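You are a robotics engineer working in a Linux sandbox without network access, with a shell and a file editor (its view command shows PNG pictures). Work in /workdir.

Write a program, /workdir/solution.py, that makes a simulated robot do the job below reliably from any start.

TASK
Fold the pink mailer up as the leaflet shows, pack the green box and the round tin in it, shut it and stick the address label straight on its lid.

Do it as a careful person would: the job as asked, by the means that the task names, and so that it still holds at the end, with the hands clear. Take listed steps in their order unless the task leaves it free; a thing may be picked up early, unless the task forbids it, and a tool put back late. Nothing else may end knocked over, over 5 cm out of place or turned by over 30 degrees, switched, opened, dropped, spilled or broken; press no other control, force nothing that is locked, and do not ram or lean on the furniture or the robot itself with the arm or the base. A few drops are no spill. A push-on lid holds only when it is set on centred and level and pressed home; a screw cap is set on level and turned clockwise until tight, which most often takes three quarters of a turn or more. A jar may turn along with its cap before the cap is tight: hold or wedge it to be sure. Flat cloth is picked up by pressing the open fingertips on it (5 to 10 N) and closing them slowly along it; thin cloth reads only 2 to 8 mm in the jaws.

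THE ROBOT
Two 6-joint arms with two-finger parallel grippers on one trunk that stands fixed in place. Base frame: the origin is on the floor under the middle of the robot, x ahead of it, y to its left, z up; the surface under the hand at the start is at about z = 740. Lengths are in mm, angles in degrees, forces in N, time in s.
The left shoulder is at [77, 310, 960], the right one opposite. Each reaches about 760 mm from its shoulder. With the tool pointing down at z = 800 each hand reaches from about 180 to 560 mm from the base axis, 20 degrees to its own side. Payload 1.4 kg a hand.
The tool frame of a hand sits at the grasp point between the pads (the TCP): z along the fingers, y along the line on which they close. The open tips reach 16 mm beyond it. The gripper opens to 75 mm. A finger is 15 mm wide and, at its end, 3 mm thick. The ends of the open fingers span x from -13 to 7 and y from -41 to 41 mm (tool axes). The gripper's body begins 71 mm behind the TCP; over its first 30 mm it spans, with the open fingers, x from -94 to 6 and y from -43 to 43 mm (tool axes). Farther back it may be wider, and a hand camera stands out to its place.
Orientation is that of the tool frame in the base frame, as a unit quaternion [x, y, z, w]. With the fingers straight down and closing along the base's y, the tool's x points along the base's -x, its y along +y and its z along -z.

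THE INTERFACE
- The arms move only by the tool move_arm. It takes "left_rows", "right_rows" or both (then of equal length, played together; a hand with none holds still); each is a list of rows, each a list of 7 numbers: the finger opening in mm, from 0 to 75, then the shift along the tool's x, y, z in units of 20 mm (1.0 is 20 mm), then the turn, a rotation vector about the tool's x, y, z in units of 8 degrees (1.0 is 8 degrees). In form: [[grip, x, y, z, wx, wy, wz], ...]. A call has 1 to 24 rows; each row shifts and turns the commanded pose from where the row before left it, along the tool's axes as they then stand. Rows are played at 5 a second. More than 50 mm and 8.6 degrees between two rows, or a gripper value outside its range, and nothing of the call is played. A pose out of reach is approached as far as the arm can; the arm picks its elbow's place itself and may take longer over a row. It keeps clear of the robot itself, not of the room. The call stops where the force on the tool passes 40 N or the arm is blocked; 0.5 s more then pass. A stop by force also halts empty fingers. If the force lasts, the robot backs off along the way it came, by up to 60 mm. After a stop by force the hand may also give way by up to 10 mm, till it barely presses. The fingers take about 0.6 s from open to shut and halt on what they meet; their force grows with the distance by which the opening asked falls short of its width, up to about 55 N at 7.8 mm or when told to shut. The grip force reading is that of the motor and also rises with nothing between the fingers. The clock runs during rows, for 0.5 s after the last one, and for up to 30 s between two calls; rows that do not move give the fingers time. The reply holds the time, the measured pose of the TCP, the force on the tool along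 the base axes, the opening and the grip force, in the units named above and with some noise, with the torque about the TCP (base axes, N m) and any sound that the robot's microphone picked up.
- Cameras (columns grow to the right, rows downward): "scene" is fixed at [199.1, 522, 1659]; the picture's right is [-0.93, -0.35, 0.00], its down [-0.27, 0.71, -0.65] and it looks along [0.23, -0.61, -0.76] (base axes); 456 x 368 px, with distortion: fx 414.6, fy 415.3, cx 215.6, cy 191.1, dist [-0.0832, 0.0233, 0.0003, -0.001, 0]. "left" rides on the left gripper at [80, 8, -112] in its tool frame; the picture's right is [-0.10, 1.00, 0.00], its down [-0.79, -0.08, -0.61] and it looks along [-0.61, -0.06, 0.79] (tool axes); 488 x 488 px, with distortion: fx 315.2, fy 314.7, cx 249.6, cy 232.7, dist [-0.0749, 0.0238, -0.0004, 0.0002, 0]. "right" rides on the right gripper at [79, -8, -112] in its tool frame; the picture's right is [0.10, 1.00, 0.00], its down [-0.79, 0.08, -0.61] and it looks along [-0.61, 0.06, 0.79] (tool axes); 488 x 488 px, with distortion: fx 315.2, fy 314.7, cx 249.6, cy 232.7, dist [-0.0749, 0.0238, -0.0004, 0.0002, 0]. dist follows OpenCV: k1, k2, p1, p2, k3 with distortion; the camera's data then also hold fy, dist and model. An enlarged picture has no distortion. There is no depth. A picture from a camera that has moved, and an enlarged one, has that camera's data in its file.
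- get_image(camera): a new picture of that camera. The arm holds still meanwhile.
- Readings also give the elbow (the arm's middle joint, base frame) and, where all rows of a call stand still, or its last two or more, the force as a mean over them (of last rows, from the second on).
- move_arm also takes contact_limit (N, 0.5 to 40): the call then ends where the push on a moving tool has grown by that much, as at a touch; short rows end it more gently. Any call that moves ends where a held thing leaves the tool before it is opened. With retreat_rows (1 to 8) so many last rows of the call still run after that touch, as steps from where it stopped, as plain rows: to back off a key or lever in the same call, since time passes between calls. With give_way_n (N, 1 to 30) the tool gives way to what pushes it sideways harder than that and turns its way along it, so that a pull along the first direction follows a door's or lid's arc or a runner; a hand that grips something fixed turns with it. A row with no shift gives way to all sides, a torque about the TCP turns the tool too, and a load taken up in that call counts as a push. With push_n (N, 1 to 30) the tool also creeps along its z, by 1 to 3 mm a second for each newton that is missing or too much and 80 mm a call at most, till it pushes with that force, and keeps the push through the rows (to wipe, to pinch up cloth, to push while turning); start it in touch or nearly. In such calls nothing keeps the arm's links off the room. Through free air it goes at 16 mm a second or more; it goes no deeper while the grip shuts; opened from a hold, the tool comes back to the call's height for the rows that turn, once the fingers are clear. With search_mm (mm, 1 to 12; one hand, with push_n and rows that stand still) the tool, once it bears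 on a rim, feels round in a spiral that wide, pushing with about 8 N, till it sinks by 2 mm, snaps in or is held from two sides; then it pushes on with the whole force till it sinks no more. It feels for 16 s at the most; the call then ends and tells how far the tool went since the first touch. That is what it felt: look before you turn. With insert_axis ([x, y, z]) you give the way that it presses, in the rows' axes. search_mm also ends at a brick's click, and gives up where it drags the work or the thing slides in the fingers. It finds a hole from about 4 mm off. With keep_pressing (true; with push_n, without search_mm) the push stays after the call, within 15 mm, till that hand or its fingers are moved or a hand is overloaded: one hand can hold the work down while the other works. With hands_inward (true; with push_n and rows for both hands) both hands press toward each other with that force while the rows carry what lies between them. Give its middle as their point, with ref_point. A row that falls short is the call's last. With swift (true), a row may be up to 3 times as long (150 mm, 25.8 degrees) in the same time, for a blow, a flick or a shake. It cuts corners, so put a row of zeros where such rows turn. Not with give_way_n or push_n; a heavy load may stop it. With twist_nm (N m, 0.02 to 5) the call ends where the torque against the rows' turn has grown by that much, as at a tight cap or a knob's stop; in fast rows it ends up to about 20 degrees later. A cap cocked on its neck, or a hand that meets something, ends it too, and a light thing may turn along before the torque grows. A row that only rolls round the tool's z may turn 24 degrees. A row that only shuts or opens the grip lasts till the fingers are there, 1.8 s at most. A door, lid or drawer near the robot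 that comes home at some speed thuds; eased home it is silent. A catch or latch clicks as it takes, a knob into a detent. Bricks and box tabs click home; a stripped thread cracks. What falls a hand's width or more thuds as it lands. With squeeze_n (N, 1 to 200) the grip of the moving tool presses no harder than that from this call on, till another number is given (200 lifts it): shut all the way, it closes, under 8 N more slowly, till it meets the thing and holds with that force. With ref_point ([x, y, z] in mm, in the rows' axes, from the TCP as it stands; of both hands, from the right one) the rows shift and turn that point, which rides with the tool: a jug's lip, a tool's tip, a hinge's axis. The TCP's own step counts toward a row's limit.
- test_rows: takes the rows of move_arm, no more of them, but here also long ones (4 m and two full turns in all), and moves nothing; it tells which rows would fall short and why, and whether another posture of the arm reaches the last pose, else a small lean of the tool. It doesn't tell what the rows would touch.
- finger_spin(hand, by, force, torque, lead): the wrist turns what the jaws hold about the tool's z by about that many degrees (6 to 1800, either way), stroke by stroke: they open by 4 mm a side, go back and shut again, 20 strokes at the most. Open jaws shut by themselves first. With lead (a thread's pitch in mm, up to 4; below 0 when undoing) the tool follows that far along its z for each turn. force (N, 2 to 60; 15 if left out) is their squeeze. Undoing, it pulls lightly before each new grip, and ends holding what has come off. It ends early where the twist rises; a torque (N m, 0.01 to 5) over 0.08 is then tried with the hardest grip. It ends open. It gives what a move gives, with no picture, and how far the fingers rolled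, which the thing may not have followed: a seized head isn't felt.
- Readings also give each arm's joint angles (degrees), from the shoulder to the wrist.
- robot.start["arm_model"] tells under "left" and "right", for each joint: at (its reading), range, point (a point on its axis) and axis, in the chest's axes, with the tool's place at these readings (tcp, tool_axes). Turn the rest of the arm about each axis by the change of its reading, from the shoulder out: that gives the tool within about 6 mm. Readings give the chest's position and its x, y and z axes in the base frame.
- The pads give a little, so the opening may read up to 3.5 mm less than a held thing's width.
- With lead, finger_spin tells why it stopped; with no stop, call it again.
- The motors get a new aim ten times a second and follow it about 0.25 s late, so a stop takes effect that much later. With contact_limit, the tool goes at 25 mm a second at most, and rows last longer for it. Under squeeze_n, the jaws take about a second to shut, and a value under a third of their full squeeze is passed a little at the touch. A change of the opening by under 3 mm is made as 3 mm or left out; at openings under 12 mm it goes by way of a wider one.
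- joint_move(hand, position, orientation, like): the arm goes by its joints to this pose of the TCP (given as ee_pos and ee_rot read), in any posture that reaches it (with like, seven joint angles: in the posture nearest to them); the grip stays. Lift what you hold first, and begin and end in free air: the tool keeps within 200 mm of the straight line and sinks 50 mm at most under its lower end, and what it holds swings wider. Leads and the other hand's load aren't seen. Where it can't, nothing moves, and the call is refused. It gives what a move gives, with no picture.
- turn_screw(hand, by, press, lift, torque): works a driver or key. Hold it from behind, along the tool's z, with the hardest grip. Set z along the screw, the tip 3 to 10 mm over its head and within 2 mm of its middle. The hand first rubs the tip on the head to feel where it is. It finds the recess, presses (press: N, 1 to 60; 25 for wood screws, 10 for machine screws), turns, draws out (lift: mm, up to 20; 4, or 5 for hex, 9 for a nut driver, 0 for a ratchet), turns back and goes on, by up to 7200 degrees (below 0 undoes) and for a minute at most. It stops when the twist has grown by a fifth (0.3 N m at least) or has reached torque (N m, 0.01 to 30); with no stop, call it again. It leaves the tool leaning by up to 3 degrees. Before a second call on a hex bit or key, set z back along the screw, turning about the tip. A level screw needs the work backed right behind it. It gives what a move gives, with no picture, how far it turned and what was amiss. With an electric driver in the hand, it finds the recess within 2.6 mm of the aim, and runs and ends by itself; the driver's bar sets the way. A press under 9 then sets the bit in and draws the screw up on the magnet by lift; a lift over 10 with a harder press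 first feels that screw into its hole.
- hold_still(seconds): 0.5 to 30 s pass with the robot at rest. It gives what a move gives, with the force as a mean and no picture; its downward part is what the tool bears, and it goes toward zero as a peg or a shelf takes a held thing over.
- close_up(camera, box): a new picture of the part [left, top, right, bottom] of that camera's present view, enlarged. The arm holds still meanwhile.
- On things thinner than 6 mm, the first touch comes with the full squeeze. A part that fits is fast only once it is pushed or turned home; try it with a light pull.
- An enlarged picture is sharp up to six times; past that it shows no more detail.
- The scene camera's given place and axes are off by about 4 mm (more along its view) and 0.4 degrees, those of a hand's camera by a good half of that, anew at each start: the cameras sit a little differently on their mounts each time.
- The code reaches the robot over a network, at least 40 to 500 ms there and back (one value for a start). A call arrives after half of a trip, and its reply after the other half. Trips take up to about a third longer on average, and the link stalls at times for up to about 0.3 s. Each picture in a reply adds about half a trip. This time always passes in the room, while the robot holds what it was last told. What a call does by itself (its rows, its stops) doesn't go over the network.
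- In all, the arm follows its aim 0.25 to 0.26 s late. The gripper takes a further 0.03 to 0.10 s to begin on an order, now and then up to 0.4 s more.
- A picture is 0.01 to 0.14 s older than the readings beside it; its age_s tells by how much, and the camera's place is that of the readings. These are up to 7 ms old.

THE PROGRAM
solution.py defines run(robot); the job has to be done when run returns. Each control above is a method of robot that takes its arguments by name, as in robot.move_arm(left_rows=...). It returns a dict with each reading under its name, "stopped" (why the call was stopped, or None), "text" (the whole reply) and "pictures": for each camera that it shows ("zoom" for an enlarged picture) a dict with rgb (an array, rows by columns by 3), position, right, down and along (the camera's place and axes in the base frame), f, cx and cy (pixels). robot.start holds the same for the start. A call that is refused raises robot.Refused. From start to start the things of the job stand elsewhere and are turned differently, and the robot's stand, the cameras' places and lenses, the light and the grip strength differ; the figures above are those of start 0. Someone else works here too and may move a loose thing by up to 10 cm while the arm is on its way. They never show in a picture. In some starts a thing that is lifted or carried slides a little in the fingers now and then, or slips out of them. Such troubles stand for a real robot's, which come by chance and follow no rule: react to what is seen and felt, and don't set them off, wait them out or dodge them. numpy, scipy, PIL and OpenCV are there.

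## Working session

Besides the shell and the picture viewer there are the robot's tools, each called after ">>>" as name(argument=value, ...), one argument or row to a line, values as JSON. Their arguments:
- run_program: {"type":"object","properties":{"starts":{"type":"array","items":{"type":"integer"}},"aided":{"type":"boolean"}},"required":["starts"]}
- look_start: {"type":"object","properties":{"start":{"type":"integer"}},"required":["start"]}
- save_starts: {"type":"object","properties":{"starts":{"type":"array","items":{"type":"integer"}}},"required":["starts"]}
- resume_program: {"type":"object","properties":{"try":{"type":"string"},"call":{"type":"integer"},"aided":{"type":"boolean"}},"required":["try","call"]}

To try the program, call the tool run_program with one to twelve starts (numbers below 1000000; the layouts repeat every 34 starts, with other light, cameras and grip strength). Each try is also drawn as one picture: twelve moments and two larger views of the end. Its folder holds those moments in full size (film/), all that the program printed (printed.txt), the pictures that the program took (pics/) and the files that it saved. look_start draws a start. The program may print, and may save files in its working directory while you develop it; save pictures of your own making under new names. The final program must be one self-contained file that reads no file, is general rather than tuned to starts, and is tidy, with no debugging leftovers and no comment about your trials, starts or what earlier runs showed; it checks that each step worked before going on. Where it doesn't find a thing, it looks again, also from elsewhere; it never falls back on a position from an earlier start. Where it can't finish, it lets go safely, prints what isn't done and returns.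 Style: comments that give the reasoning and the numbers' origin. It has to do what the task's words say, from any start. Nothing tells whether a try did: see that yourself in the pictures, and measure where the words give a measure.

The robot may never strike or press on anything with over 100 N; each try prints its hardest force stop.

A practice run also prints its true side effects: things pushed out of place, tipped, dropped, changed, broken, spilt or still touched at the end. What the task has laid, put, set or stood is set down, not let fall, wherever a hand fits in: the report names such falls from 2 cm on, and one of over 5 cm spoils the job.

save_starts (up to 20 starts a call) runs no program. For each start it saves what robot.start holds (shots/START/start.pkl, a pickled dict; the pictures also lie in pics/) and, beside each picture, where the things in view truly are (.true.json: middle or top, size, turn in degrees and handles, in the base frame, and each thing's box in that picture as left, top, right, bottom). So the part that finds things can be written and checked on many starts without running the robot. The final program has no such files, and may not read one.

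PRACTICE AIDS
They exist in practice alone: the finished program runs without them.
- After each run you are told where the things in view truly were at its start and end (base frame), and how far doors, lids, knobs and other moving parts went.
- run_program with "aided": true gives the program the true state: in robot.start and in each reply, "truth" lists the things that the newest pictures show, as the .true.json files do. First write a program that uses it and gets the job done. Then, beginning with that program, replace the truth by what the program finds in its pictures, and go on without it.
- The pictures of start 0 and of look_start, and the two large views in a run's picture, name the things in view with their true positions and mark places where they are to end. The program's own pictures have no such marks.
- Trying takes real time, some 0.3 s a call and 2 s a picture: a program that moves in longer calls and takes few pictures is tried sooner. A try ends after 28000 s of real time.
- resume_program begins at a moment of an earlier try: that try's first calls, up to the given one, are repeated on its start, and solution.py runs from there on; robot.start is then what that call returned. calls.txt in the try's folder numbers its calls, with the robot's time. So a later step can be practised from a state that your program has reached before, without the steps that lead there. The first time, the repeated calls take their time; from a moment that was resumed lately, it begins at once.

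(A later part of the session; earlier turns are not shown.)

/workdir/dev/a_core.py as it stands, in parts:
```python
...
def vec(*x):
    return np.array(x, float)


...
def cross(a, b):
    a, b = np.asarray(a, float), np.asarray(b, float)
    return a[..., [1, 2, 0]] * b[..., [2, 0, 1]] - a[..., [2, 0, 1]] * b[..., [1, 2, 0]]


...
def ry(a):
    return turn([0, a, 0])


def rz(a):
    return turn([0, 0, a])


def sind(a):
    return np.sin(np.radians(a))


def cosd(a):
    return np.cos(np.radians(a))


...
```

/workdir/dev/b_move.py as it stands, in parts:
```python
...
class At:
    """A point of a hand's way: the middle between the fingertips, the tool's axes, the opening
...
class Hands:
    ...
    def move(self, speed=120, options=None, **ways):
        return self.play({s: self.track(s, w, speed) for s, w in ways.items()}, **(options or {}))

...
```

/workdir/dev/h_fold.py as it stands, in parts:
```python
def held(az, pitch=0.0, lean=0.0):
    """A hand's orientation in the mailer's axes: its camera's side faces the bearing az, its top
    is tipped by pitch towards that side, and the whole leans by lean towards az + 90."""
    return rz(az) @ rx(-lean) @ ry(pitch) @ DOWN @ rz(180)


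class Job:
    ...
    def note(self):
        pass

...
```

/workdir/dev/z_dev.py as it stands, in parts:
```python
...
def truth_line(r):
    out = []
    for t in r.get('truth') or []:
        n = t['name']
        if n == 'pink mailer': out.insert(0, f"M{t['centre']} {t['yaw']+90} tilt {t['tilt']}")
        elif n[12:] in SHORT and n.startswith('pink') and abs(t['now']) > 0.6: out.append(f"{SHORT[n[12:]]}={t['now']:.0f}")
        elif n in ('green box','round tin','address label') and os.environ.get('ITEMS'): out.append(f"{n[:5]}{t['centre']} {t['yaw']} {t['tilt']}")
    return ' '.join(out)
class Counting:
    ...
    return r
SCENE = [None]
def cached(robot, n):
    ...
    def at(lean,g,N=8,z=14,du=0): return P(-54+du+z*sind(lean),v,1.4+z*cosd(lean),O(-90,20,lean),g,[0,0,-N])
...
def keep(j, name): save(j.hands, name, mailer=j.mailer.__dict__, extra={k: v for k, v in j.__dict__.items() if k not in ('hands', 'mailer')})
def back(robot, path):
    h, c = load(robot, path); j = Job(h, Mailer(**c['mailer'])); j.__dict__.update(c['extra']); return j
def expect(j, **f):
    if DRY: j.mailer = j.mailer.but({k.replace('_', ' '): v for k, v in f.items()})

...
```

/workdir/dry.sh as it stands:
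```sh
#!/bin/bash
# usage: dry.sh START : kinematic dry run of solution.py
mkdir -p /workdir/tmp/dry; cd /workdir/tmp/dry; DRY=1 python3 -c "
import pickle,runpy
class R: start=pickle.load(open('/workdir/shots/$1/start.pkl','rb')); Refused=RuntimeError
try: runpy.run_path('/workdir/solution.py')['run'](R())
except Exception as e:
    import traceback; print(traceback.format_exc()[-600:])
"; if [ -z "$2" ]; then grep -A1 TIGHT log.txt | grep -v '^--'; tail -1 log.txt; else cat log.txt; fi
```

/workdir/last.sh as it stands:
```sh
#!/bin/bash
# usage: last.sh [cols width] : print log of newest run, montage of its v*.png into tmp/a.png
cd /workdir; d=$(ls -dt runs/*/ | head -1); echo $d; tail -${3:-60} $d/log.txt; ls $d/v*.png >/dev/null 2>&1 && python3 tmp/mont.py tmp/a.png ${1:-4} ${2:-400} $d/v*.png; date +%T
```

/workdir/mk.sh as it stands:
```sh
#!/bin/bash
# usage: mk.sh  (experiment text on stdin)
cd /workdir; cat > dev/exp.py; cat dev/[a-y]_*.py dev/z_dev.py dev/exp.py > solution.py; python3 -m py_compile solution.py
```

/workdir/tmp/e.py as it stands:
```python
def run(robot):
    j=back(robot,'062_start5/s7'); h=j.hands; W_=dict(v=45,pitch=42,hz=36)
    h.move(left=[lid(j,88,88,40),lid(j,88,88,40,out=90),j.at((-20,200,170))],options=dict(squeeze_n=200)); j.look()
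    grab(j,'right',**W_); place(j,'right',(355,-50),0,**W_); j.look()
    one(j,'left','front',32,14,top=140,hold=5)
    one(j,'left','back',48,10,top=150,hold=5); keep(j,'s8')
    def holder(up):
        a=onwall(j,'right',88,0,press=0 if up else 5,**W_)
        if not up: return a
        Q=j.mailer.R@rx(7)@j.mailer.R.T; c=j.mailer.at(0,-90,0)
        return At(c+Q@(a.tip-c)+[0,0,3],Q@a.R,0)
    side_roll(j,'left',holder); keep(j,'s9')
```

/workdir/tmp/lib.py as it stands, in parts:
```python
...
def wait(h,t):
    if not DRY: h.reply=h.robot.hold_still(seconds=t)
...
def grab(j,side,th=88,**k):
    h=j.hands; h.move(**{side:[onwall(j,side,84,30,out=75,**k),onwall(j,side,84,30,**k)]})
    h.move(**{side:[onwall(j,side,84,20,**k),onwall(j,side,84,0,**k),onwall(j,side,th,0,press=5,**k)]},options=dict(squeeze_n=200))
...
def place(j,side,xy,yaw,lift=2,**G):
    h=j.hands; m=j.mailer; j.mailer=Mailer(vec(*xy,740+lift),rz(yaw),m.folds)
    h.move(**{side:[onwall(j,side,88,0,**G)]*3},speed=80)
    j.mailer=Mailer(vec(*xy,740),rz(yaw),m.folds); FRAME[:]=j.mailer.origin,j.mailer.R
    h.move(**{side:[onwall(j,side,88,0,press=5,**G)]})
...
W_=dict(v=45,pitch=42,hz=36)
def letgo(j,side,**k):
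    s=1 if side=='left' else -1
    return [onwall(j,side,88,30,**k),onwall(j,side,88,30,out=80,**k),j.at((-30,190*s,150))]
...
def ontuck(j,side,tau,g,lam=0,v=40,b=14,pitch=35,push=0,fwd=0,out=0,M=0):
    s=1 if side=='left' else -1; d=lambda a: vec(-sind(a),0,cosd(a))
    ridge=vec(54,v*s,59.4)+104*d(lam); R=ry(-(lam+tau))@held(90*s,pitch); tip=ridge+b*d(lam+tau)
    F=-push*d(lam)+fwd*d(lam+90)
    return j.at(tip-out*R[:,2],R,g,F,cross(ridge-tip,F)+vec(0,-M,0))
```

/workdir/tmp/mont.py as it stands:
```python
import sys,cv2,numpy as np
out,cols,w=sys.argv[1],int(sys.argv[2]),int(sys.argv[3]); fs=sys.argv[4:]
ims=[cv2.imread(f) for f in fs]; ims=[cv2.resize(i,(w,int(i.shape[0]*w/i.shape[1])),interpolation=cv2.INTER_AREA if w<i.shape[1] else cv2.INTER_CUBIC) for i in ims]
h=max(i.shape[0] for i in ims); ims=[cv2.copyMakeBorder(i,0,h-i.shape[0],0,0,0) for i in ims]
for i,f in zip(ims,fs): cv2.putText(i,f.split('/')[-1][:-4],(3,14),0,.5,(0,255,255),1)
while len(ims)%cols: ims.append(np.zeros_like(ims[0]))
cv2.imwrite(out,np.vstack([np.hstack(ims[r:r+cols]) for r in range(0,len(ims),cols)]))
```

```bash
cd /workdir && cat >> tmp/lib.py <<'E'
def wing(j,side,e,F,gap=0,r=38,pitch=60,hz=55):
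    s=1 if side=='left' else -1
    n=vec(-1,0,0); v=vec(0,s,0); d=v*cosd(e)+n*sind(e); m=-v*sind(e)+n*cosd(e)
    c=vec(54,77*s,59.4+hz)+r*d
    off=1.4+gap+np.interp(e,[0,45,90],[2.5,5,5])
    return j.at(c-m*off,held(90*s,pitch,0),0,F*m)
def fold_wing(j,side,top,hold=3):
    h=j.hands; s=1 if side=='left' else -1; n=f'{side} wing'; E=lambda e,F,gap=0: wing(j,side,e,F,gap=gap)
    w=E(0,0,gap=12); out=j.mailer.R@vec(0,30*s,15)
    h.move(**{side:[At(w.tip+out+[0,0,30],w.R,0),At(w.tip+out),w]}); j.note()
    for es in ((5,15,30,45),(60,75,90,105,top)):
        h.move(**{side:[E(e,np.interp(e,[0,20,135],[0.5,2.5,3])) for e in es]},speed=60); j.note(**{n:es[-1]})
    wait(h,hold)
    h.move(**{side:[E(e,0) for e in (100,80,65)]+[j.at((0,150*s,120)),j.at((-20,190*s,150))]},speed=80); expect(j,**{n:70}); j.look()
def pack(j,box=(502,187,43),tin=(325,218)):
    h=j.hands; R=rz(box[2]-90)@held(90); p=vec(*box[:2],744)
    h.move(left=[At(p+[0,0,110],R,70),At(p+[0,0,30]),At(p)]); h.move(left=[At(p,R,0)]*5,options=dict(squeeze_n=15))
    h.move(left=[At(p+[0,0,100]),j.at((-10,60,110),held(90)),j.at((0,0,100))]); h.move(left=[j.at((0,0,30)),j.at((0,0,6))],speed=80); j.note()
    h.move(left=[j.at((0,0,6),grip=52)]*3+[j.at((0,0,32)),j.at((-2,0,32),grip=0),j.at((-30,0,32)),j.at((-30,0,10))],options=dict(squeeze_n=200)); j.note()
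    h.move(left=[j.at((5,0,10),held(90,0,8),push=(2,0,0))],speed=60); j.note()
    R=held(180,20); p=vec(*tin,744)
    h.move(left=[j.at((-10,0,12)),j.at((-10,0,100)),At(p+[0,0,100],R,70),At(p+[0,0,30]),At(p)]); h.move(left=[At(p,R,0)]*5,options=dict(squeeze_n=15))
    h.move(left=[At(p+[0,0,100]),j.at((-18,0,100),R)]); h.move(left=[j.at((-18,0,30)),j.at((-18,0,6))],speed=80); j.note()
    h.move(left=[j.at((-18,0,6),grip=60)]*3+[j.at((-18,0,100)),j.at((-30,150,160))],options=dict(squeeze_n=200)); j.look()
E
sed -i "s/and os.environ.get('ITEMS')/and ITEMS/; s/^SCENE = \[None\]/SCENE = [None]; ITEMS = []/" dev/z_dev.py
cat tmp/lib.py - <<'E' | ./mk.sh
def run(robot):
    j=back(robot,'065_start5/s6'); h=j.hands; ITEMS.append(1)
    h.move(right=letgo(j,'right',**W_)+[j.at((-60,-260,190))]); j.look()
    pack(j); keep(j,'s0'); ITEMS.clear()
    grab(j,'right',**W_); place(j,'right',(360,-40),0,**W_); j.look()
    fold_wing(j,'left',115); keep(j,'s1')
    h.move(right=letgo(j,'right',**W_)); j.look()
    K=dict(b=34,v=25,pitch=25)
    h.move(left=[j.at((20,120,270),held(90,25),40),ontuck(j,'left',0,40,out=45,**K),ontuck(j,'left',0,40,**K)]); 
    h.move(left=[ontuck(j,'left',0,0,**K)]*3+[ontuck(j,'left',0,0,push=6,**K)],options=dict(squeeze_n=200)); j.look()
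    fold_wing(j,'right',138); keep(j,'s2')
E
./dry.sh 5 all | grep -B1 -A1 'NEAR\|TIGHT\|Error\|Failed'
```

```text
  File "/workdir/solution.py", line 207, in track
    raise Failed(f"the {side} arm cannot reach {np.round(at.tip)} ({np.round(q)})")
<run_path>.Failed: the right arm cannot reach [ 299. -308.  930.] ([ -21.   -1.  117.   79.   55. -121.])
```

```bash
cd /workdir && sed -i "s/h.move(right=letgo(j,'right',\*\*W_)+\[j.at((-60,-260,190))\])/h.move(right=letgo(j,'right',**W_)+[j.at((-40,-240,190),held(-110,10))])/" dev/exp.py && cp dev/exp.py tmp/e.py && ./mk.sh < tmp/e.py && ./dry.sh 5 all | grep -B1 -A1 'NEAR\|TIGHT\|Error\|Failed'
```

```text
#236 l [0. 0. 6.] q [ 55.  58.  66.  50.  90. -32.]
    NEAR L lid:-6 tuck:-8 
#237 l [-30.   0.  10.] q [ 58.  54.  74.  47.  90. -29.]
```

```bash
cd /workdir && sed -i "s/j.at((-10,60,110),held(90)),j.at((0,0,100))\]); h.move(left=\[j.at((0,0,30)),j.at((0,0,6))\]/j.at((-10,60,110),held(90,0,6)),j.at((-6,0,100))]); h.move(left=[j.at((0,0,30)),j.at((2,0,8))]/; s/j.at((0,0,6),grip=52)\]\*3+\[j.at((0,0,32)),j.at((-2,0,32),grip=0),j.at((-30,0,32)),j.at((-30,0,10))\]/j.at((2,0,8),grip=52)]*3+[j.at((0,0,32)),j.at((-2,0,32),grip=0),j.at((-28,0,32),held(90)),j.at((-28,0,10))]/" tmp/lib.py tmp/e.py && ./mk.sh < tmp/e.py && ./dry.sh 5 all | grep -B1 -A1 'NEAR\|TIGHT\|Error\|Failed'
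```

```text
(no output)
```

>>> resume_program(
  try="065_start5",
  call=231,
  aided=true,
)

```text
start 5: the program ran to its end; ended at 495 s after 47 calls; force stops 0; side effects: mo mailer flap is still touched; picture: runs/066_start5/film.png
truly, at the start (base frame, mm): pink mailer middle [338.0, -79.0, 741.0], turned -88.0 degrees; green box middle [502.0, 187.0, 749.0], turned -137.0 degrees; pink mailer inside top [342.0, -79.0, 743.0], turned -88.0 degrees; round tin middle [325.0, 218.0, 748.0], turned -100.0 degrees; address label middle [443.0, -295.0, 815.0], turned -103.0 degrees; pink mailer left front ear middle [252.0, 26.0, 741.0], turned to -0.0 degrees (shut 90.0, open 0.0); pink mailer left wall top middle [332.0, 70.0, 741.0], turned to 0.0 degrees (shut 90.0, open 0.0); pink mailer left inner wall middle [331.0, 102.0, 741.0], turned to 0.0 degrees (shut 90.0, open 0.0); pink mailer left outer wall middle [333.0, 38.0, 741.0], turned to -0.0 degrees (shut 90.0, open 0.0); pink mailer right front ear middle [260.0, -191.0, 741.0], turned to -0.0 degrees (shut 90.0, open 0.0); pink mailer right outer wall middle [342.0, -197.0, 741.0], turned to -0.0 degrees (shut 90.0, open 0.0); pink mailer front wall middle [255.0, -82.0, 741.0], turned to 0.0 degrees (shut 90.0, open 0.0); pink mailer right wall top middle [343.0, -229.0, 741.0], turned to 0.0 degrees (shut 90.0, open 0.0); pink mailer left back ear middle [415.0, 32.0, 741.0], turned to 0.0 degrees (shut 90.0, open 0.0); pink mailer right inner wall middle [344.0, -261.0, 741.0], turned to 0.0 degrees (shut 90.0, open 0.0); pink mailer right back ear middle [423.0, -185.0, 741.0], turned to 0.0 degrees (shut 90.0, open 0.0)
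truly, at the end (base frame, mm): pink mailer middle [356.0, -40.0, 742.0], turned -89.0 degrees; green box middle [377.0, -17.0, 752.0], turned -80.0 degrees; pink mailer inside top [360.0, -40.0, 743.0], turned -89.0 degrees; round tin middle [330.0, -22.0, 752.0], turned -88.0 degrees; address label middle [443.0, -295.0, 815.0], turned -103.0 degrees; pink mailer tuck flap middle [413.0, -39.0, 930.0], turned to -0.2 degrees (shut 90.0, open 0.0); pink mailer lid middle [411.0, -39.0, 852.0], turned to -1.6 degrees (shut 90.0, open 0.0); pink mailer left lid wing middle [407.0, 59.0, 853.0], turned to 4.3 degrees (shut 90.0, open 0.0); pink mailer right lid wing middle [391.0, -120.0, 853.0], turned to 81.0 degrees (shut 90.0, open 0.0); pink mailer right wall top middle [357.0, -125.0, 800.0], turned to 81.9 degrees (shut 90.0, open 0.0); pink mailer right outer wall middle [357.0, -128.0, 771.0], turned to 89.6 degrees (shut 90.0, open 0.0); pink mailer left wall top middle [354.0, 45.0, 800.0], turned to 81.2 degrees (shut 90.0, open 0.0); pink mailer right front ear middle [327.0, -125.0, 769.0], turned to 89.5 degrees (shut 90.0, open 0.0); pink mailer right inner wall middle [357.0, -121.0, 772.0], turned to 97.3 degrees (shut 90.0, open 0.0); pink mailer right back ear middle [387.0, -124.0, 769.0], turned to 89.5 degrees (shut 90.0, open 0.0); pink mailer back wall middle [410.0, -39.0, 771.0], turned to 90.3 degrees (shut 90.0, open 0.0)
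truly, parts that move: pink mailer left front ear turns from 90 (shut) to 0 (open) degrees: -0 at the start, -0 to 90.8 on the way, 89.5 at the end; pink mailer left wall top turns from 90 (shut) to 0 (open) degrees: 0 at the start, 0 to 99.3 on the way, 81.2 at the end; pink mailer left inner wall turns from 90 (shut) to 0 (open) degrees: 0 at the start, -2.6 to 107.4 on the way, 98 at the end; pink mailer left outer wall turns from 90 (shut) to 0 (open) degrees: -0 at the start, -0 to 90.4 on the way, 89.6 at the end; pink mailer right front ear turns from 90 (shut) to 0 (open) degrees: -0 at the start, -0 to 92.4 on the way, 89.5 at the end; pink mailer right outer wall turns from 90 (shut) to 0 (open) degrees: -0 at the start, -0 to 90.4 on the way, 89.6 at the end; pink mailer front wall turns from 90 (shut) to 0 (open) degrees: 0 at the start, 0 to 91.2 on the way, 89.9 at the end; pink mailer right wall top turns from 90 (shut) to 0 (open) degrees: 0 at the start, 0 to 99 on the way, 81.9 at the end
```

```bash
cd /workdir && d=$(ls -dt runs/*/ | head -1); cat $d/log.txt | sed -E 's/ [LR](fe|be|o|t|i)=-?[0-9]+//g' | cut -c1-170; ./last.sh 5 360 1
```

```text
#232 411.1 R at [ -40.  -237.   189.9] d [-0.   3.  -0.1] r [ 0.1 -0.6  0.2] F [ 2.4 -0.8  0.8] w 30.2 g 0.1 
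#233   >> M[359.0, -47.0, 741.0] 0.0 tilt 0 green[502.0, 187.0, 749.0] -137.0 0 round[325.0, 219.0, 749.0] -102.0 0 addre[443.0, -295.0, 815.0] -103.0 0 Lw=3 F=89 B=90 tu
#234 416.7 L at [143.7 233.8  34.8] d [ 0.7 -0.2  0.8] r [-0.2  0.9  0.5] F [-0.6 -0.3  1.5] w 68.2 g 0.0 
#235 417.7 L at [142.8 234.4   4.8] d [-0.2  0.4  0.8] r [-0.1  1.1  0.5] F [-2.3  0.2  1.4] w 68.2 g 0.0 
#236 421.2 L at [143.2 234.9   3.5] d [ 0.2  0.9 -0.5] r [0.  0.9 0.3] F [0.1 0.1 1.3] w 41.2 g 12.2 
#237 425.4 L at [ -3.9  -1.6 102.8] d [ 2.1 -1.6  2.8] r [-0.4  1.2  0.3] F [-4.2  7.3 -2. ] w 41.2 g 12.0 
#238 427.5 L at [ 3.9 -5.  16.6] d [ 1.9 -5.   8.6] r [-0.9  0.6  0.5] F [-0.2  1.3  3.4] w 41.2 g 12.3 
#239   >> M[364.0, -74.0, 741.0] -10.0 tilt 0 green[361.0, -51.0, 763.0] -89.0 12 round[325.0, 219.0, 749.0] -102.0 0 addre[443.0, -295.0, 815.0] -103.0 0 F=89 B=90 lid=-
    NEAR L tuck:1 
#240 430.2 L at [-25.   -1.   16.7] d [ 3.  -1.   6.7] r [-0.3  0.8  0.3] F [ 1.3 -1.1  1.3] 
#241   >> M[368.0, -75.0, 741.0] -7.0 tilt 0 green[365.0, -51.0, 752.0] -87.0 0 round[325.0, 219.0, 749.0] -102.0 0 addre[443.0, -295.0, 815.0] -103.0 0 F=89 B=89
#242 431.6 L at [16.1 -1.3 15.1] d [11.1 -1.3  5.1] r [-0.4 -0.8  0.7] F [-0.5  0.   0. ] 
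#243   >> M[377.0, -72.0, 741.0] -11.0 tilt 0 green[396.0, -53.0, 752.0] -90.0 0 round[325.0, 219.0, 749.0] -102.0 0 addre[443.0, -295.0, 815.0] -103.0 0 F=89 B=89 lid=-2
#244 437.1 L at [-33.1 265.9   8.1] d [0.9 0.9 4.1] r [0.3 0.8 0.4] F [-0.3 -1.   1.7] w 69.5 g 0.1 
#245 440.6 L at [-34.1 265.1   7.1] d [-0.1  0.1  3.1] r [0.2 1.2 0.2] F [-0.3  0.5  0.6] w 42.6 g 12.5 
#246 444.6 L at [-13.4   1.5 103.1] d [4.6 1.5 3.1] r [-0.1  1.2  0.2] F [-3.1  6.2 -1.5] w 42.6 g 12.8 
#247 446.7 L at [-13.4  -1.5  18.3] d [ 4.6 -1.5 12.3] r [-0.2  0.7  0.2] F [0.1 0.4 4.3] w 42.6 g 12.8 
#248   >> M[369.0, -70.0, 741.0] -9.0 tilt 0 green[390.0, -50.0, 752.0] -87.0 0 round[347.0, -47.0, 760.0] -100.0 31 addre[443.0, -295.0, 815.0] -103.0 0 F=89 B=89
#249 450.5 L at [-23.2 149.4 161.7] d [ 6.8 -0.6  1.7] r [0.3 1.2 0.3] F [ 4.3 -4.8  1.6] w 59.5 g 0.1 
#250   >> M[367.0, -68.0, 741.0] -8.0 tilt 0 green[388.0, -48.0, 752.0] -87.0 0 round[342.0, -47.0, 752.0] -101.0 0 addre[443.0, -295.0, 815.0] -103.0 0 Lw=5 lid=-1 F=89
SAVED s0 call 250
#251 453.7 R at [-57.5 -44.3  37.7] d [0.3 0.7 0.5] r [-0.1 -0.4  0.6] F [-0.8 -2.2  1. ] w 30.2 g 0.1 
#252 455.5 R at [-56.3 -44.5  36.9] d [-1.   0.5 -0.5] r [-0.1  0.2 -0. ] F [-0.5 -0.8  3.9] w 2.6 g 51.0 
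#253 456.9 R at [-58.6 -26.7  38.7] d [ 0.7 -1.2 -0.7] r [-0.3 -0.1 -0.4] F [-1.6  0.3  0. ] w 2.6 g 50.7 
#254 458.2 R at [-56.2 -46.6  37.2] d [-0.9 -1.6 -0.1] r [-0.5  0.  -0.1] F [-3.5 -3.   5.4] w 2.6 g 50.8 
#255   >> M[360.0, -42.0, 743.0] -1.0 tilt 1 F=89 Lw=5 B=90
#256 462.6 L at [ 74.7 114.2 118.1] d [ 4.8 -0.8  3.7] r [-0.4  0.8  0.4] F [0.5 2.  2.6] 
#257   >> M[360.0, -42.0, 743.0] -1.0 tilt 1 Lw=5 F=89 B=90
#258 464.3 L at [ 32.9 107.2 115.4] d [ 1.2 -1.2  1. ] r [-0.5  2.  -0.1] F [ 3.7  1.3 -0.6] 
#259   >> M[360.0, -42.0, 745.0] -1.0 tilt 3 Lw=16 F=91
#260 466.1 L at [ 35.9  64.9 126.7] d [19.  -1.8 12.3] r [-1.2 -3.4  0.6] F [-2.6  1.9 -2.1] 
#261   >> M[359.0, -42.0, 745.0] -1.0 tilt 3 Lw=14 F=91 lid=11
#263 472.9 L at [-18.5 190.3 149.1] d [ 1.5  0.3 -0.9] r [0.2 1.8 0.4] F [-4.5 -3.2 -1.6] 
#264   >> M[356.0, -40.0, 743.0] 1.0 tilt 2 F=90 Lw=4 B=91 lid=1
SAVED s1 call 264
#265 475.9 R at [ -30.8 -187.2  150.3] d [-0.8  2.8  0.3] r [-0.1 -0.4  0.2] F [-3.8  1.7 -1.6] w 30.3 g 0.0 
#266   >> M[356.0, -40.0, 741.0] 1.0 tilt 0 Lw=4
#267 479.1 L at [ 58.8  24.6 201.6] d [ 4.8 -0.4  4.2] r [-0.3  1.1  0.3] F [ 1.7 -0.5  2.9] w 40.0 g 0.1 
#268 481.3 L at [ 58.7  25.9 198.4] d [4.7 0.9 1. ] r [0.  1.5 0.3] F [-2.   3.2  7.1] w 2.0 g 50.9 
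#269   >> M[356.0, -40.0, 742.0] 1.0 tilt 1 lid=-2 Lw=4 B=90
#270 483.9 R at [  71.9 -111.9  115.9] d [2.  3.1 1.5] r [-0.1 -0.5  0.4] F [ 0.2  0.1 -0.6] 
#271   >> M[356.0, -40.0, 742.0] 1.0 tilt 0 lid=-2 Lw=4 B=90
#272 485.7 R at [  36.1 -105.1  114.7] d [4.4 3.3 0.3] r [ 0.3 -1.2  0.4] F [ 5.8 -1.5 -1.8] 
#273   >> M[356.0, -40.0, 741.0] 1.0 tilt 0 Rw=39 lid=-2 Lw=4 B=90
#274 487.7 R at [ 30.6 -51.6 118.5] d [6.7 1.4 4.1] r [-0.1 -2.4  0.1] F [-1.9 -1.9 -1.4] 
#275   >> M[356.0, -40.0, 742.0] 1.0 tilt 0 Rw=142 lid=-2 B=90 Lw=4 F=90
#277 494.6 R at [ -20.4 -185.7  150.4] d [-0.4  4.3  0.4] r [0.3 0.1 0.4] F [ 1.4 -0.  -0.8] 
#278   >> M[356.0, -40.0, 742.0] 1.0 tilt 0 lid=-2 Lw=4 Rw=81 B=90
SAVED s2 call 278
runs/066_start5/
SAVED s2 call 278
17:46:20
```

View /workdir/tmp/a.png

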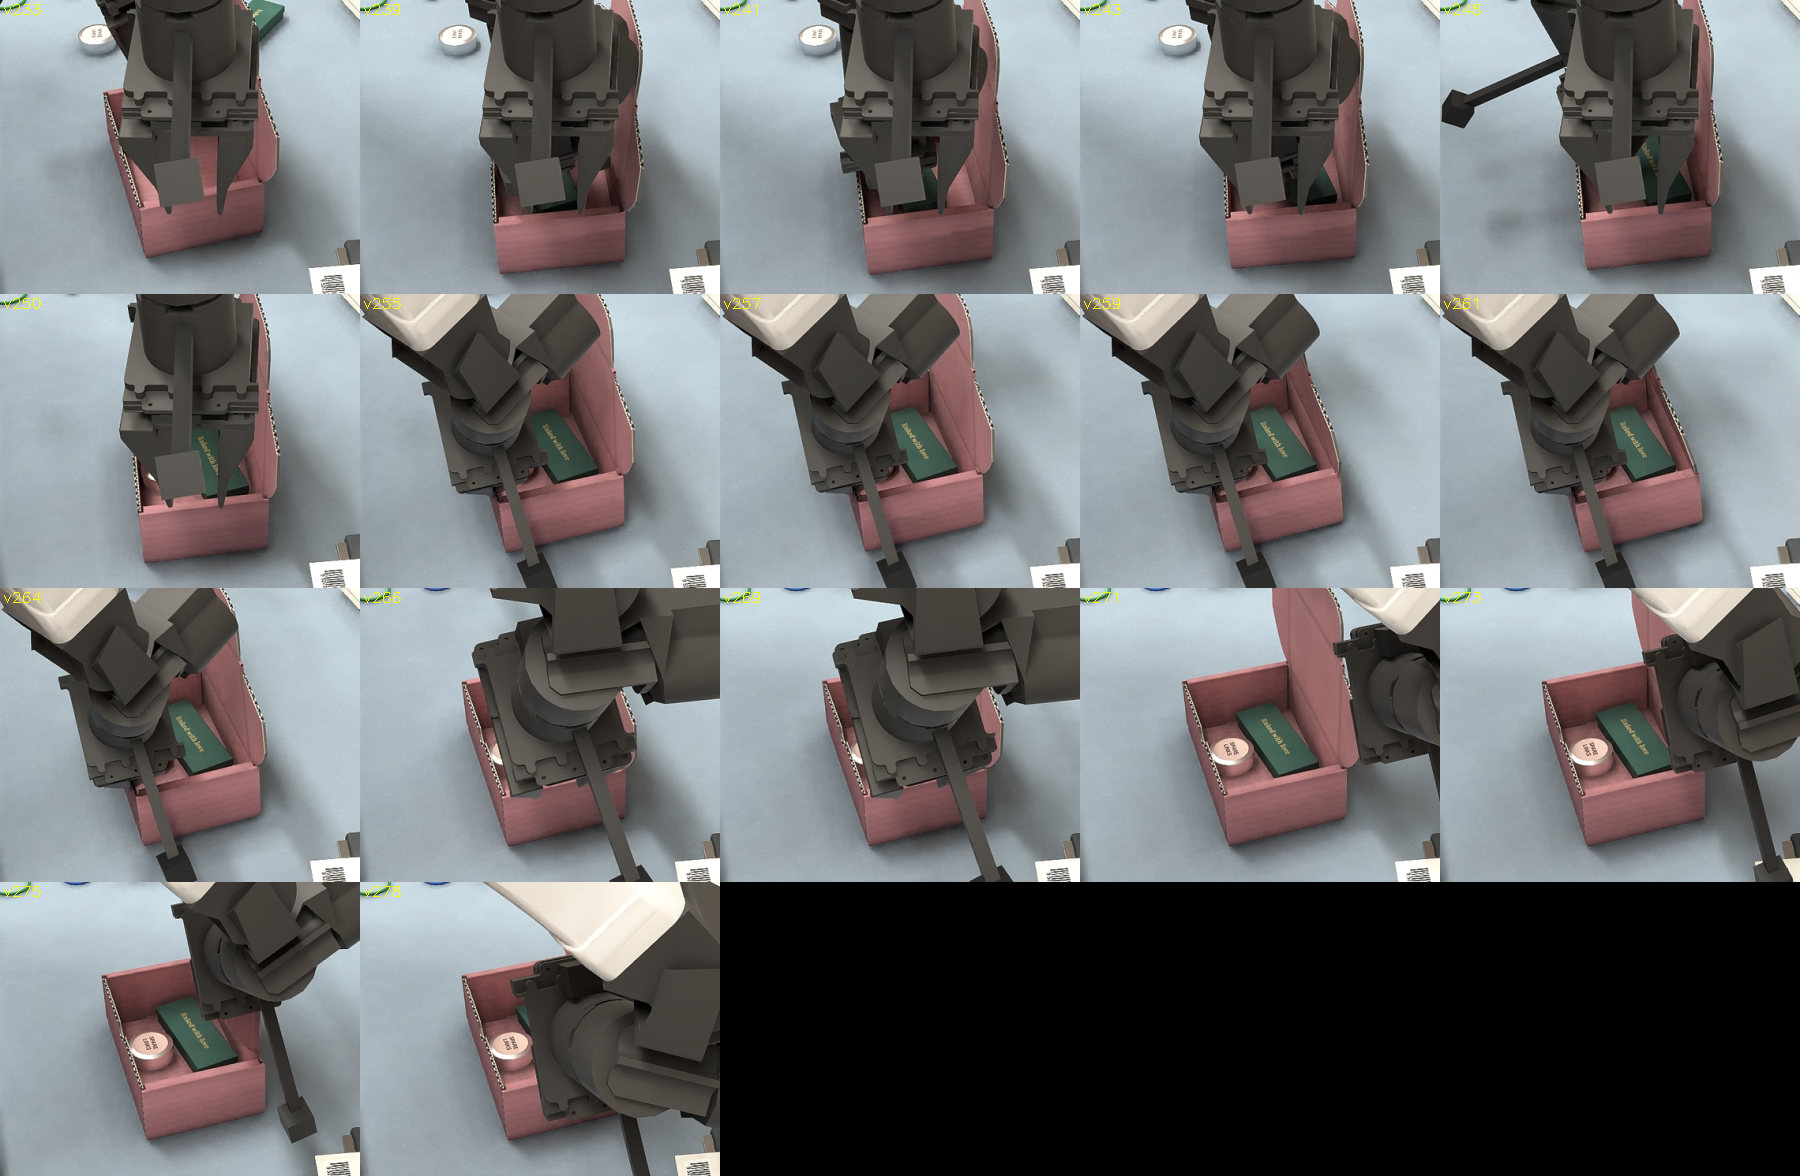

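```bash
cd /workdir && cat >> tmp/lib.py <<'E'
def d_(a): return vec(-sind(a),0,cosd(a))
def presser(j,side,lam,tau,lean,g,N,Ml=0,b=37,v=20,pitch=15,gap=0):
    s=1 if side=='left' else -1; th=lam+tau; y=d_(90+lean)
    c=vec(54,v*s,59.4)+104*d_(lam)+b*d_(th)+(1.4+gap)*d_(th-90)
    T_=(Ml-N*(b+104*cosd(tau)))/(104*sind(tau)) if N else 0; F=N*d_(th+90)+T_*d_(th)
    return j.at(c+y*g/2,ry(-lean)@held(90*s,pitch),g,F,cross(-y*g/2,F))
def ridge(j,side,lam,tau,lean,V=0,b=38,v=20,pitch=10,dg=0,up=0):
    s=1 if side=='left' else -1; th=lam+tau; y=d_(90+lean); n=d_(lam-90)
    f=b*d_(th)+1.4*d_(th-90); g=(f@n-1.4)/(y@n)
    return j.at(vec(54,v*s,59.4+up)+104*d_(lam)+f-y*g/2,ry(-lean)@held(90*s,pitch),min(75,g+dg),(0,0,-V))
E
cat tmp/lib.py - <<'E' | ./mk.sh
def run(robot):
    j=back(robot,'066_start5/s2'); h=j.hands
    K=dict(b=35,v=22,pitch=20); s='right'
    h.move(left=[ontuck(j,'left',0,40,**K),ontuck(j,'left',0,40,out=45,**K),j.at((30,180,230))]); j.look()
    h.move(right=[j.at((20,-130,250),held(-90,20),40),ontuck(j,s,0,40,out=45,**K),ontuck(j,s,0,40,**K)]); 
    h.move(right=[ontuck(j,s,0,0,**K)]*3+[ontuck(j,s,0,0,push=6,**K)],options=dict(squeeze_n=200)); j.look()
    fold_wing(j,'left',115); keep(j,'s0')
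    h.move(right=[ontuck(j,s,t,0,push=5,M=190*min(1,t/15),**K) for t in (10,20,35,50,66)],speed=60); j.note(tuck=66)
    P=dict(v=22,pitch=20)
    h.move(right=[presser(j,s,0,68,64,16,4,100,**P),presser(j,s,0,80,55,24,4.5,100,**P)],speed=50); j.note(tuck=80)
    h.move(right=[presser(j,s,0,t,50,24,5,np.interp(t,[80,125],[100,0]),**P) for t in (90,100,112,124)],speed=50); j.note(tuck=124)
    wait(h,4)
    h.move(right=[presser(j,s,0,t,45,24,0,**P) for t in (110,90,70)]+[j.at((10,-22,230),held(-90,10),60)],speed=80); expect(j,tuck=70); j.look(); keep(j,'s1')
    h.move(right=[ridge(j,s,0,70,0,dg=16,up=25),ridge(j,s,0,72,0,dg=12),ridge(j,s,0,90,0,3,dg=4),ridge(j,s,5,105,0,5)],speed=50); j.note(tuck=105,lid=5)
    for ls in ((15,25,35),(45,55),(62,68),(74,80)):
        h.move(right=[ridge(j,s,l,112 if l<65 else 176-l,max(0,l-40),4 if l<65 else 3,b=np.interp(l,[55,80],[38,18])) for l in ls],speed=50); j.note(lid=ls[-1],tuck=min(112,176-ls[-1]))
    keep(j,'s2')
E
./dry.sh 5 all | grep -B1 -A1 'NEAR\|TIGHT\|Error\|Failed'
```

```text
(no output)
```

```bash
cd /workdir && sed -i "s/,(74,80)):/,(72,)):/" dev/exp.py && cp dev/exp.py tmp/e.py && ./mk.sh < tmp/e.py && ./dry.sh 5
```

```text
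SAVED s2 call 294
```

>>> resume_program(
  try="066_start5",
  call=278,
  aided=true,
)

```text
start 5: the program ran to its end; ended at 540 s after 33 calls; force stops 0; side effects: mo mailer lid is still touched; mo mailer flap is still touched; mo mailer does not stay where it was left; mo bracelet does not stay where it was left; picture: runs/067_start5/film.png
truly, at the start (base frame, mm): pink mailer middle [338.0, -79.0, 741.0], turned -88.0 degrees; green box middle [502.0, 187.0, 749.0], turned -137.0 degrees; pink mailer inside top [342.0, -79.0, 743.0], turned -88.0 degrees; round tin middle [325.0, 218.0, 748.0], turned -100.0 degrees; address label middle [443.0, -295.0, 815.0], turned -103.0 degrees; pink mailer left front ear middle [252.0, 26.0, 741.0], turned to -0.0 degrees (shut 90.0, open 0.0); pink mailer left wall top middle [332.0, 70.0, 741.0], turned to 0.0 degrees (shut 90.0, open 0.0); pink mailer left inner wall middle [331.0, 102.0, 741.0], turned to 0.0 degrees (shut 90.0, open 0.0); pink mailer left outer wall middle [333.0, 38.0, 741.0], turned to -0.0 degrees (shut 90.0, open 0.0); pink mailer right front ear middle [260.0, -191.0, 741.0], turned to -0.0 degrees (shut 90.0, open 0.0); pink mailer right outer wall middle [342.0, -197.0, 741.0], turned to -0.0 degrees (shut 90.0, open 0.0); pink mailer front wall middle [255.0, -82.0, 741.0], turned to 0.0 degrees (shut 90.0, open 0.0); pink mailer right wall top middle [343.0, -229.0, 741.0], turned to 0.0 degrees (shut 90.0, open 0.0); pink mailer left back ear middle [415.0, 32.0, 741.0], turned to 0.0 degrees (shut 90.0, open 0.0); pink mailer right inner wall middle [344.0, -261.0, 741.0], turned to 0.0 degrees (shut 90.0, open 0.0); pink mailer right back ear middle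 [423.0, -185.0, 741.0], turned to 0.0 degrees (shut 90.0, open 0.0)
truly, at the end (base frame, mm): pink mailer middle [304.0, -37.0, 744.0], turned -102.0 degrees; green box middle [330.0, -19.0, 756.0], turned -93.0 degrees; pink mailer inside top [308.0, -37.0, 746.0], turned -102.0 degrees; round tin middle [285.0, -13.0, 753.0], turned -101.0 degrees; address label middle [443.0, -295.0, 815.0], turned -103.0 degrees; pink mailer lid middle [327.0, -42.0, 850.0], turned to 27.2 degrees (shut 90.0, open 0.0); pink mailer tuck flap middle [275.0, -31.0, 893.0], turned to 61.0 degrees (shut 90.0, open 0.0); pink mailer right lid wing middle [292.0, -116.0, 839.0], turned to 81.8 degrees (shut 90.0, open 0.0); pink mailer right wall top middle [284.0, -120.0, 802.0], turned to 82.0 degrees (shut 90.0, open 0.0); pink mailer back wall middle [355.0, -47.0, 776.0], turned to 91.3 degrees (shut 90.0, open 0.0); pink mailer right inner wall middle [286.0, -116.0, 774.0], turned to 97.3 degrees (shut 90.0, open 0.0); pink mailer right outer wall middle [285.0, -123.0, 773.0], turned to 89.6 degrees (shut 90.0, open 0.0); pink mailer front wall middle [250.0, -26.0, 771.0], turned to 89.9 degrees (shut 90.0, open 0.0); pink mailer left lid wing middle [328.0, 46.0, 841.0], turned to 64.8 degrees (shut 90.0, open 0.0); pink mailer left wall top middle [319.0, 47.0, 802.0], turned to 95.8 degrees (shut 90.0, open 0.0); pink mailer left inner wall middle [320.0, 44.0, 774.0], turned to 84.4 degrees (shut 90.0, open 0.0)
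truly, parts that move: pink mailer left front ear turns from 90 (shut) to 0 (open) degrees: -0 at the start, -0 to 89.5 on the way, 89.5 at the end; pink mailer left wall top turns from 90 (shut) to 0 (open) degrees: 0 at the start, 0 to 95.8 on the way, 95.8 at the end; pink mailer left inner wall turns from 90 (shut) to 0 (open) degrees: 0 at the start, 0 to 98.1 on the way, 84.4 at the end; pink mailer left outer wall turns from 90 (shut) to 0 (open) degrees: -0 at the start, -0 to 89.6 on the way, 89.6 at the end; pink mailer right front ear turns from 90 (shut) to 0 (open) degrees: -0 at the start, -0 to -0 on the way, -0 at the end; pink mailer right outer wall turns from 90 (shut) to 0 (open) degrees: -0 at the start, -0 to 89.6 on the way, 89.6 at the end; pink mailer front wall turns from 90 (shut) to 0 (open) degrees: 0 at the start, 0 to 91.2 on the way, 89.9 at the end; pink mailer right wall top turns from 90 (shut) to 0 (open) degrees: 0 at the start, 0 to 82 on the way, 82 at the end
```

```bash
cd /workdir && d=$(ls -dt runs/*/ | head -1); cat $d/log.txt | sed -E 's/ [LR](fe|be|o|t|i)=-?[0-9]+//g' | cut -c1-170; ./last.sh 5 360 1
```

```text
#279 497.8 L at [ 36.2 180.2 230.8] d [6.2 0.2 0.8] r [0.2 1.6 0.4] F [ 2.9 -2.1  3.1] w 39.6 g 0.1 
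#280   >> M[356.0, -40.0, 741.0] 1.0 tilt 0 Rw=81 Lw=4 lid=-2
#281 501.2 R at [ 54.5 -20.3 202.5] d [0.5 1.7 4.1] r [ 0.1 -0.7  0.2] F [-2.4 -3.5  1. ] w 40.3 g 0.1 
#282 503.4 R at [ 53.8 -20.4 198.3] d [-0.2  1.6 -0.1] r [-0.1 -0.2  0.3] F [-4.6 -4.8  3.4] w 2.0 g 51.0 
#283   >> M[356.0, -40.0, 742.0] 1.0 tilt 0 Rw=81 Lw=4 B=90 F=90
#284 506.2 L at [ 73.6 115.8 118.1] d [3.7 0.8 3.7] r [-0.3  0.9  0.3] F [-4.6  0.8 -1.2] 
#285   >> M[356.0, -40.0, 742.0] 1.0 tilt 0 Lw=4 Rw=81 B=90
#286 508.0 L at [ 35.7 109.5 112.8] d [ 4.   1.1 -1.6] r [-0.2  1.6  0.6] F [ 5.9  2.1 -1.2] 
#287   >> M[356.0, -40.0, 741.0] 1.0 tilt 0 Lw=33 Rw=81 B=90
#288 509.8 L at [ 23.8  67.1 117.4] d [6.9 0.4 3. ] r [-0.   0.2  0.5] F [-6.1  4.1  0.9] 
#289   >> M[356.0, -40.0, 742.0] 1.0 tilt 0 Lw=118 Rw=81 B=90 F=90
#291 516.6 L at [-17.  189.7 148.9] d [ 3.  -0.3 -1.1] r [0.3 2.  0.2] F [-0.2 -1.5 -0.2] 
#292   >> M[356.0, -40.0, 742.0] 1.0 tilt 0 Rw=81 Lw=67 B=90
SAVED s0 call 292
#293 520.0 R at [ 20.8 -20.2 175.2] d [-1.2  1.8 -2.4] r [-0.2  0.6  0.6] F [-0.1  0.9  6.9] w 2.1 g 50.9 
#294   >> M[359.0, -40.0, 745.0] 1.0 tilt 4 tuck=62 lid=8 Rw=81 Lw=67 F=90 B=90
#295 521.5 R at [ 11.5 -20.3 161.5] d [0.6 1.7 0.1] r [-0.4 -0.6  0.3] F [-1.4 -0.9  3.7] w 24.3 g 0.7 
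#296   >> M[360.0, -39.0, 741.0] 1.0 tilt 0 tuck=44 lid=13 Rw=81 Lw=66 F=90 B=90
#297 523.1 R at [ 21.  -19.2 142.9] d [6.2 2.8 8.3] r [ 0.4 -1.6 -0.2] F [-0.3 -0.2  6.2] w 24.4 g 2.1 
#298   >> M[360.0, -39.0, 741.0] 1.0 tilt 0 tuck=33 lid=17 Rw=81 Lw=66 B=91 F=90
    NEAR R tuck:-3 
#300 531.1 R at [ 10.3 -18.8 231.8] d [0.3 3.2 1.8] r [-0.2 -0.6  0.3] F [-6.4 -4.6 -3.6] w 60.1 g 0.0 
#301   >> M[332.0, -42.0, 741.0] -9.0 tilt 0 tuck=30 Lw=67 lid=2 Rw=81 B=91
SAVED s1 call 301
#302 533.9 R at [ 26.1 -21.8 141.8] d [-2.  -1.8 -9.6] r [-1.2  0.7  0.3] F [2.7 1.4 1.5] w 39.1 g 0.3 
#303   >> M[331.0, -42.0, 741.0] -9.0 tilt 0 tuck=29 lid=5 Rw=81 Lw=66 B=91 F=90
    NEAR R tuck:2 
#304 535.9 R at [  2.  -20.3 114.5] d [ 6.9 -0.3  1. ] r [-0.8 -1.4  0. ] F [2.3 2.8 4.4] w 45.2 g 0.3 
#305   >> M[313.0, -39.0, 741.0] -13.0 tilt 0 lid=8 tuck=35 Rw=81 B=91 Lw=66 F=90
    NEAR R tuck:-0 
#306 537.5 R at [ -6.5 -17.6  96.2] d [11.2  2.4  7.6] r [ 0.3 -3.  -0.7] F [1.9 2.3 5. ] w 48.8 g 1.2 
#307   >> M[313.0, -39.0, 741.0] -13.0 tilt 0 lid=18 tuck=56 Rw=81 B=91 F=90 Lw=66
    NEAR R lid:-1 tuck:-0 
#308 538.7 R at [-13.7 -17.3  93.4] d [15.8  2.7 13.9] r [-1.2 -4.4  0.8] F [4.2 2.5 9.3] w 40.4 g 32.2 
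#309   >> M[306.0, -38.0, 742.0] -13.0 tilt 1 lid=27 tuck=59 Rw=82 B=91 F=90 Lw=66
    NEAR R lid:-7 tuck:-6 
#310 539.7 R at [-14.7 -17.2  97.8] d [19.2  2.8 21.7] r [-1.6 -5.4  1.4] F [ 4.  -2.3 10.6] w 39.4 g 46.5 
#311   >> M[304.0, -37.0, 744.0] -12.0 tilt 3 lid=27 tuck=61 Rw=82 B=91 F=90 Lw=65
    NEAR R lid:-7 tuck:-7 
SAVED s2 call 311
runs/067_start5/
SAVED s2 call 311
17:58:06
```

View /workdir/tmp/a.png

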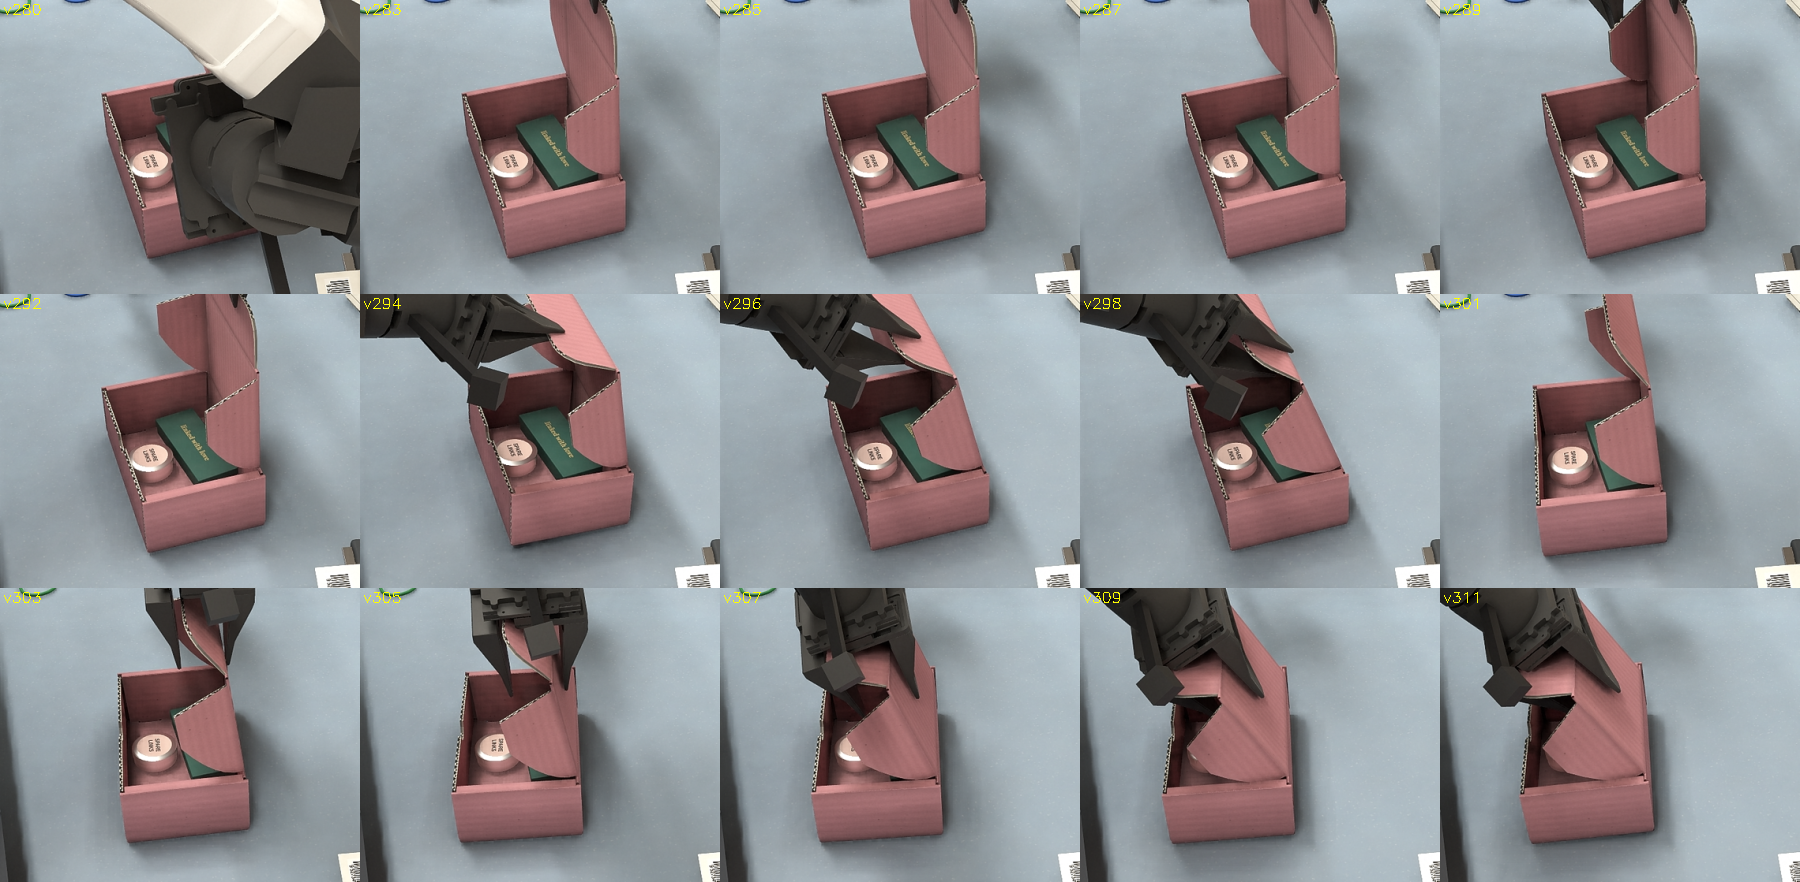

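```bash
cd /workdir && cat tmp/lib.py - <<'E' | ./mk.sh
def run(robot):
    j=back(robot,'066_start5/s2'); h=j.hands
    K=dict(b=35,v=22,pitch=12); s='right'
    h.move(left=[ontuck(j,'left',0,40,b=34,v=25,pitch=25),ontuck(j,'left',0,40,out=45,b=34,v=25,pitch=25),j.at((30,180,230))]); j.look()
    h.move(right=[j.at((20,-130,250),held(-90,20),40),ontuck(j,s,0,40,out=45,**K),ontuck(j,s,0,40,**K)]); 
    h.move(right=[ontuck(j,s,0,0,**K)]*3+[ontuck(j,s,0,0,push=6,**K)],options=dict(squeeze_n=200)); j.look()
    fold_wing(j,'left',146); keep(j,'s0')
    def G(t):
        f=min(1,t/16); return ontuck(j,s,t,0,lam=6*f,push=6+5*t/72,fwd=-2*f,M=400*f,**K)
    h.move(right=[G(t) for t in (8,16,30,45)],speed=60); j.note(tuck=45)
    h.move(right=[G(t) for t in (60,72)],speed=60); j.note(tuck=72)
    P=dict(v=22,pitch=12,b=36)
    h.move(right=[presser(j,s,6,76,78,8,11,190,**P),presser(j,s,6,86,76,14,11,190,**P)],speed=50); j.note(tuck=86)
    h.move(right=[presser(j,s,6,t,70,22,11,190,**P) for t in (96,106,116)],speed=50); j.note(tuck=116)
    wait(h,4)
    h.move(right=[presser(j,s,6*f,66+50*f,70,22,11*f,190*f,**P) for f in (.66,.33,0)]+[presser(j,s,0,62,70,30,0,**P|dict(b=80)),j.at((-30,-22,230),held(-90,10),60)],speed=80); expect(j,tuck=65); j.look(); keep(j,'s1')
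    if j.mailer.folds['tuck']<52: return
    h.move(right=[ridge(j,s,0,65,0,dg=16,up=25),ridge(j,s,0,66,0,dg=12),ridge(j,s,4,85,0,4,dg=5),ridge(j,s,10,100,0,8,dg=2)],speed=50); j.note(tuck=100,lid=10)
    for ls in ((18,26,35),(45,55),(62,68),(72,)):
        h.move(right=[ridge(j,s,l,112 if l<65 else 176-l,max(0,l-40),np.interp(l,[15,60],[9,5]),b=np.interp(l,[55,80],[38,18])) for l in ls],speed=50); j.note(lid=ls[-1],tuck=min(112,176-ls[-1]))
    keep(j,'s2')
E
./dry.sh 5 all | grep -B1 -A1 'NEAR\|TIGHT\|Error\|Failed'
```

```text
#283 l [ 31.7 108.4 114.4] q [ 18.  16. 128.   4.  32. -53.]
    TIGHT body 99 arms 8 real 49
#284 l [ 27.4  49.1 114.4] q [ 27.  18. 126. -13.  41. -40.]
```

```bash
cd /workdir && sed -i "s/K=dict(b=35,v=22,pitch=12)/K=dict(b=35,v=26,pitch=15)/; s/P=dict(v=22,pitch=12,b=36)/P=dict(v=26,pitch=15,b=36)/" dev/exp.py && cp dev/exp.py tmp/e.py && ./mk.sh < tmp/e.py && ./dry.sh 5
```

```text
SAVED s2 call 295
```

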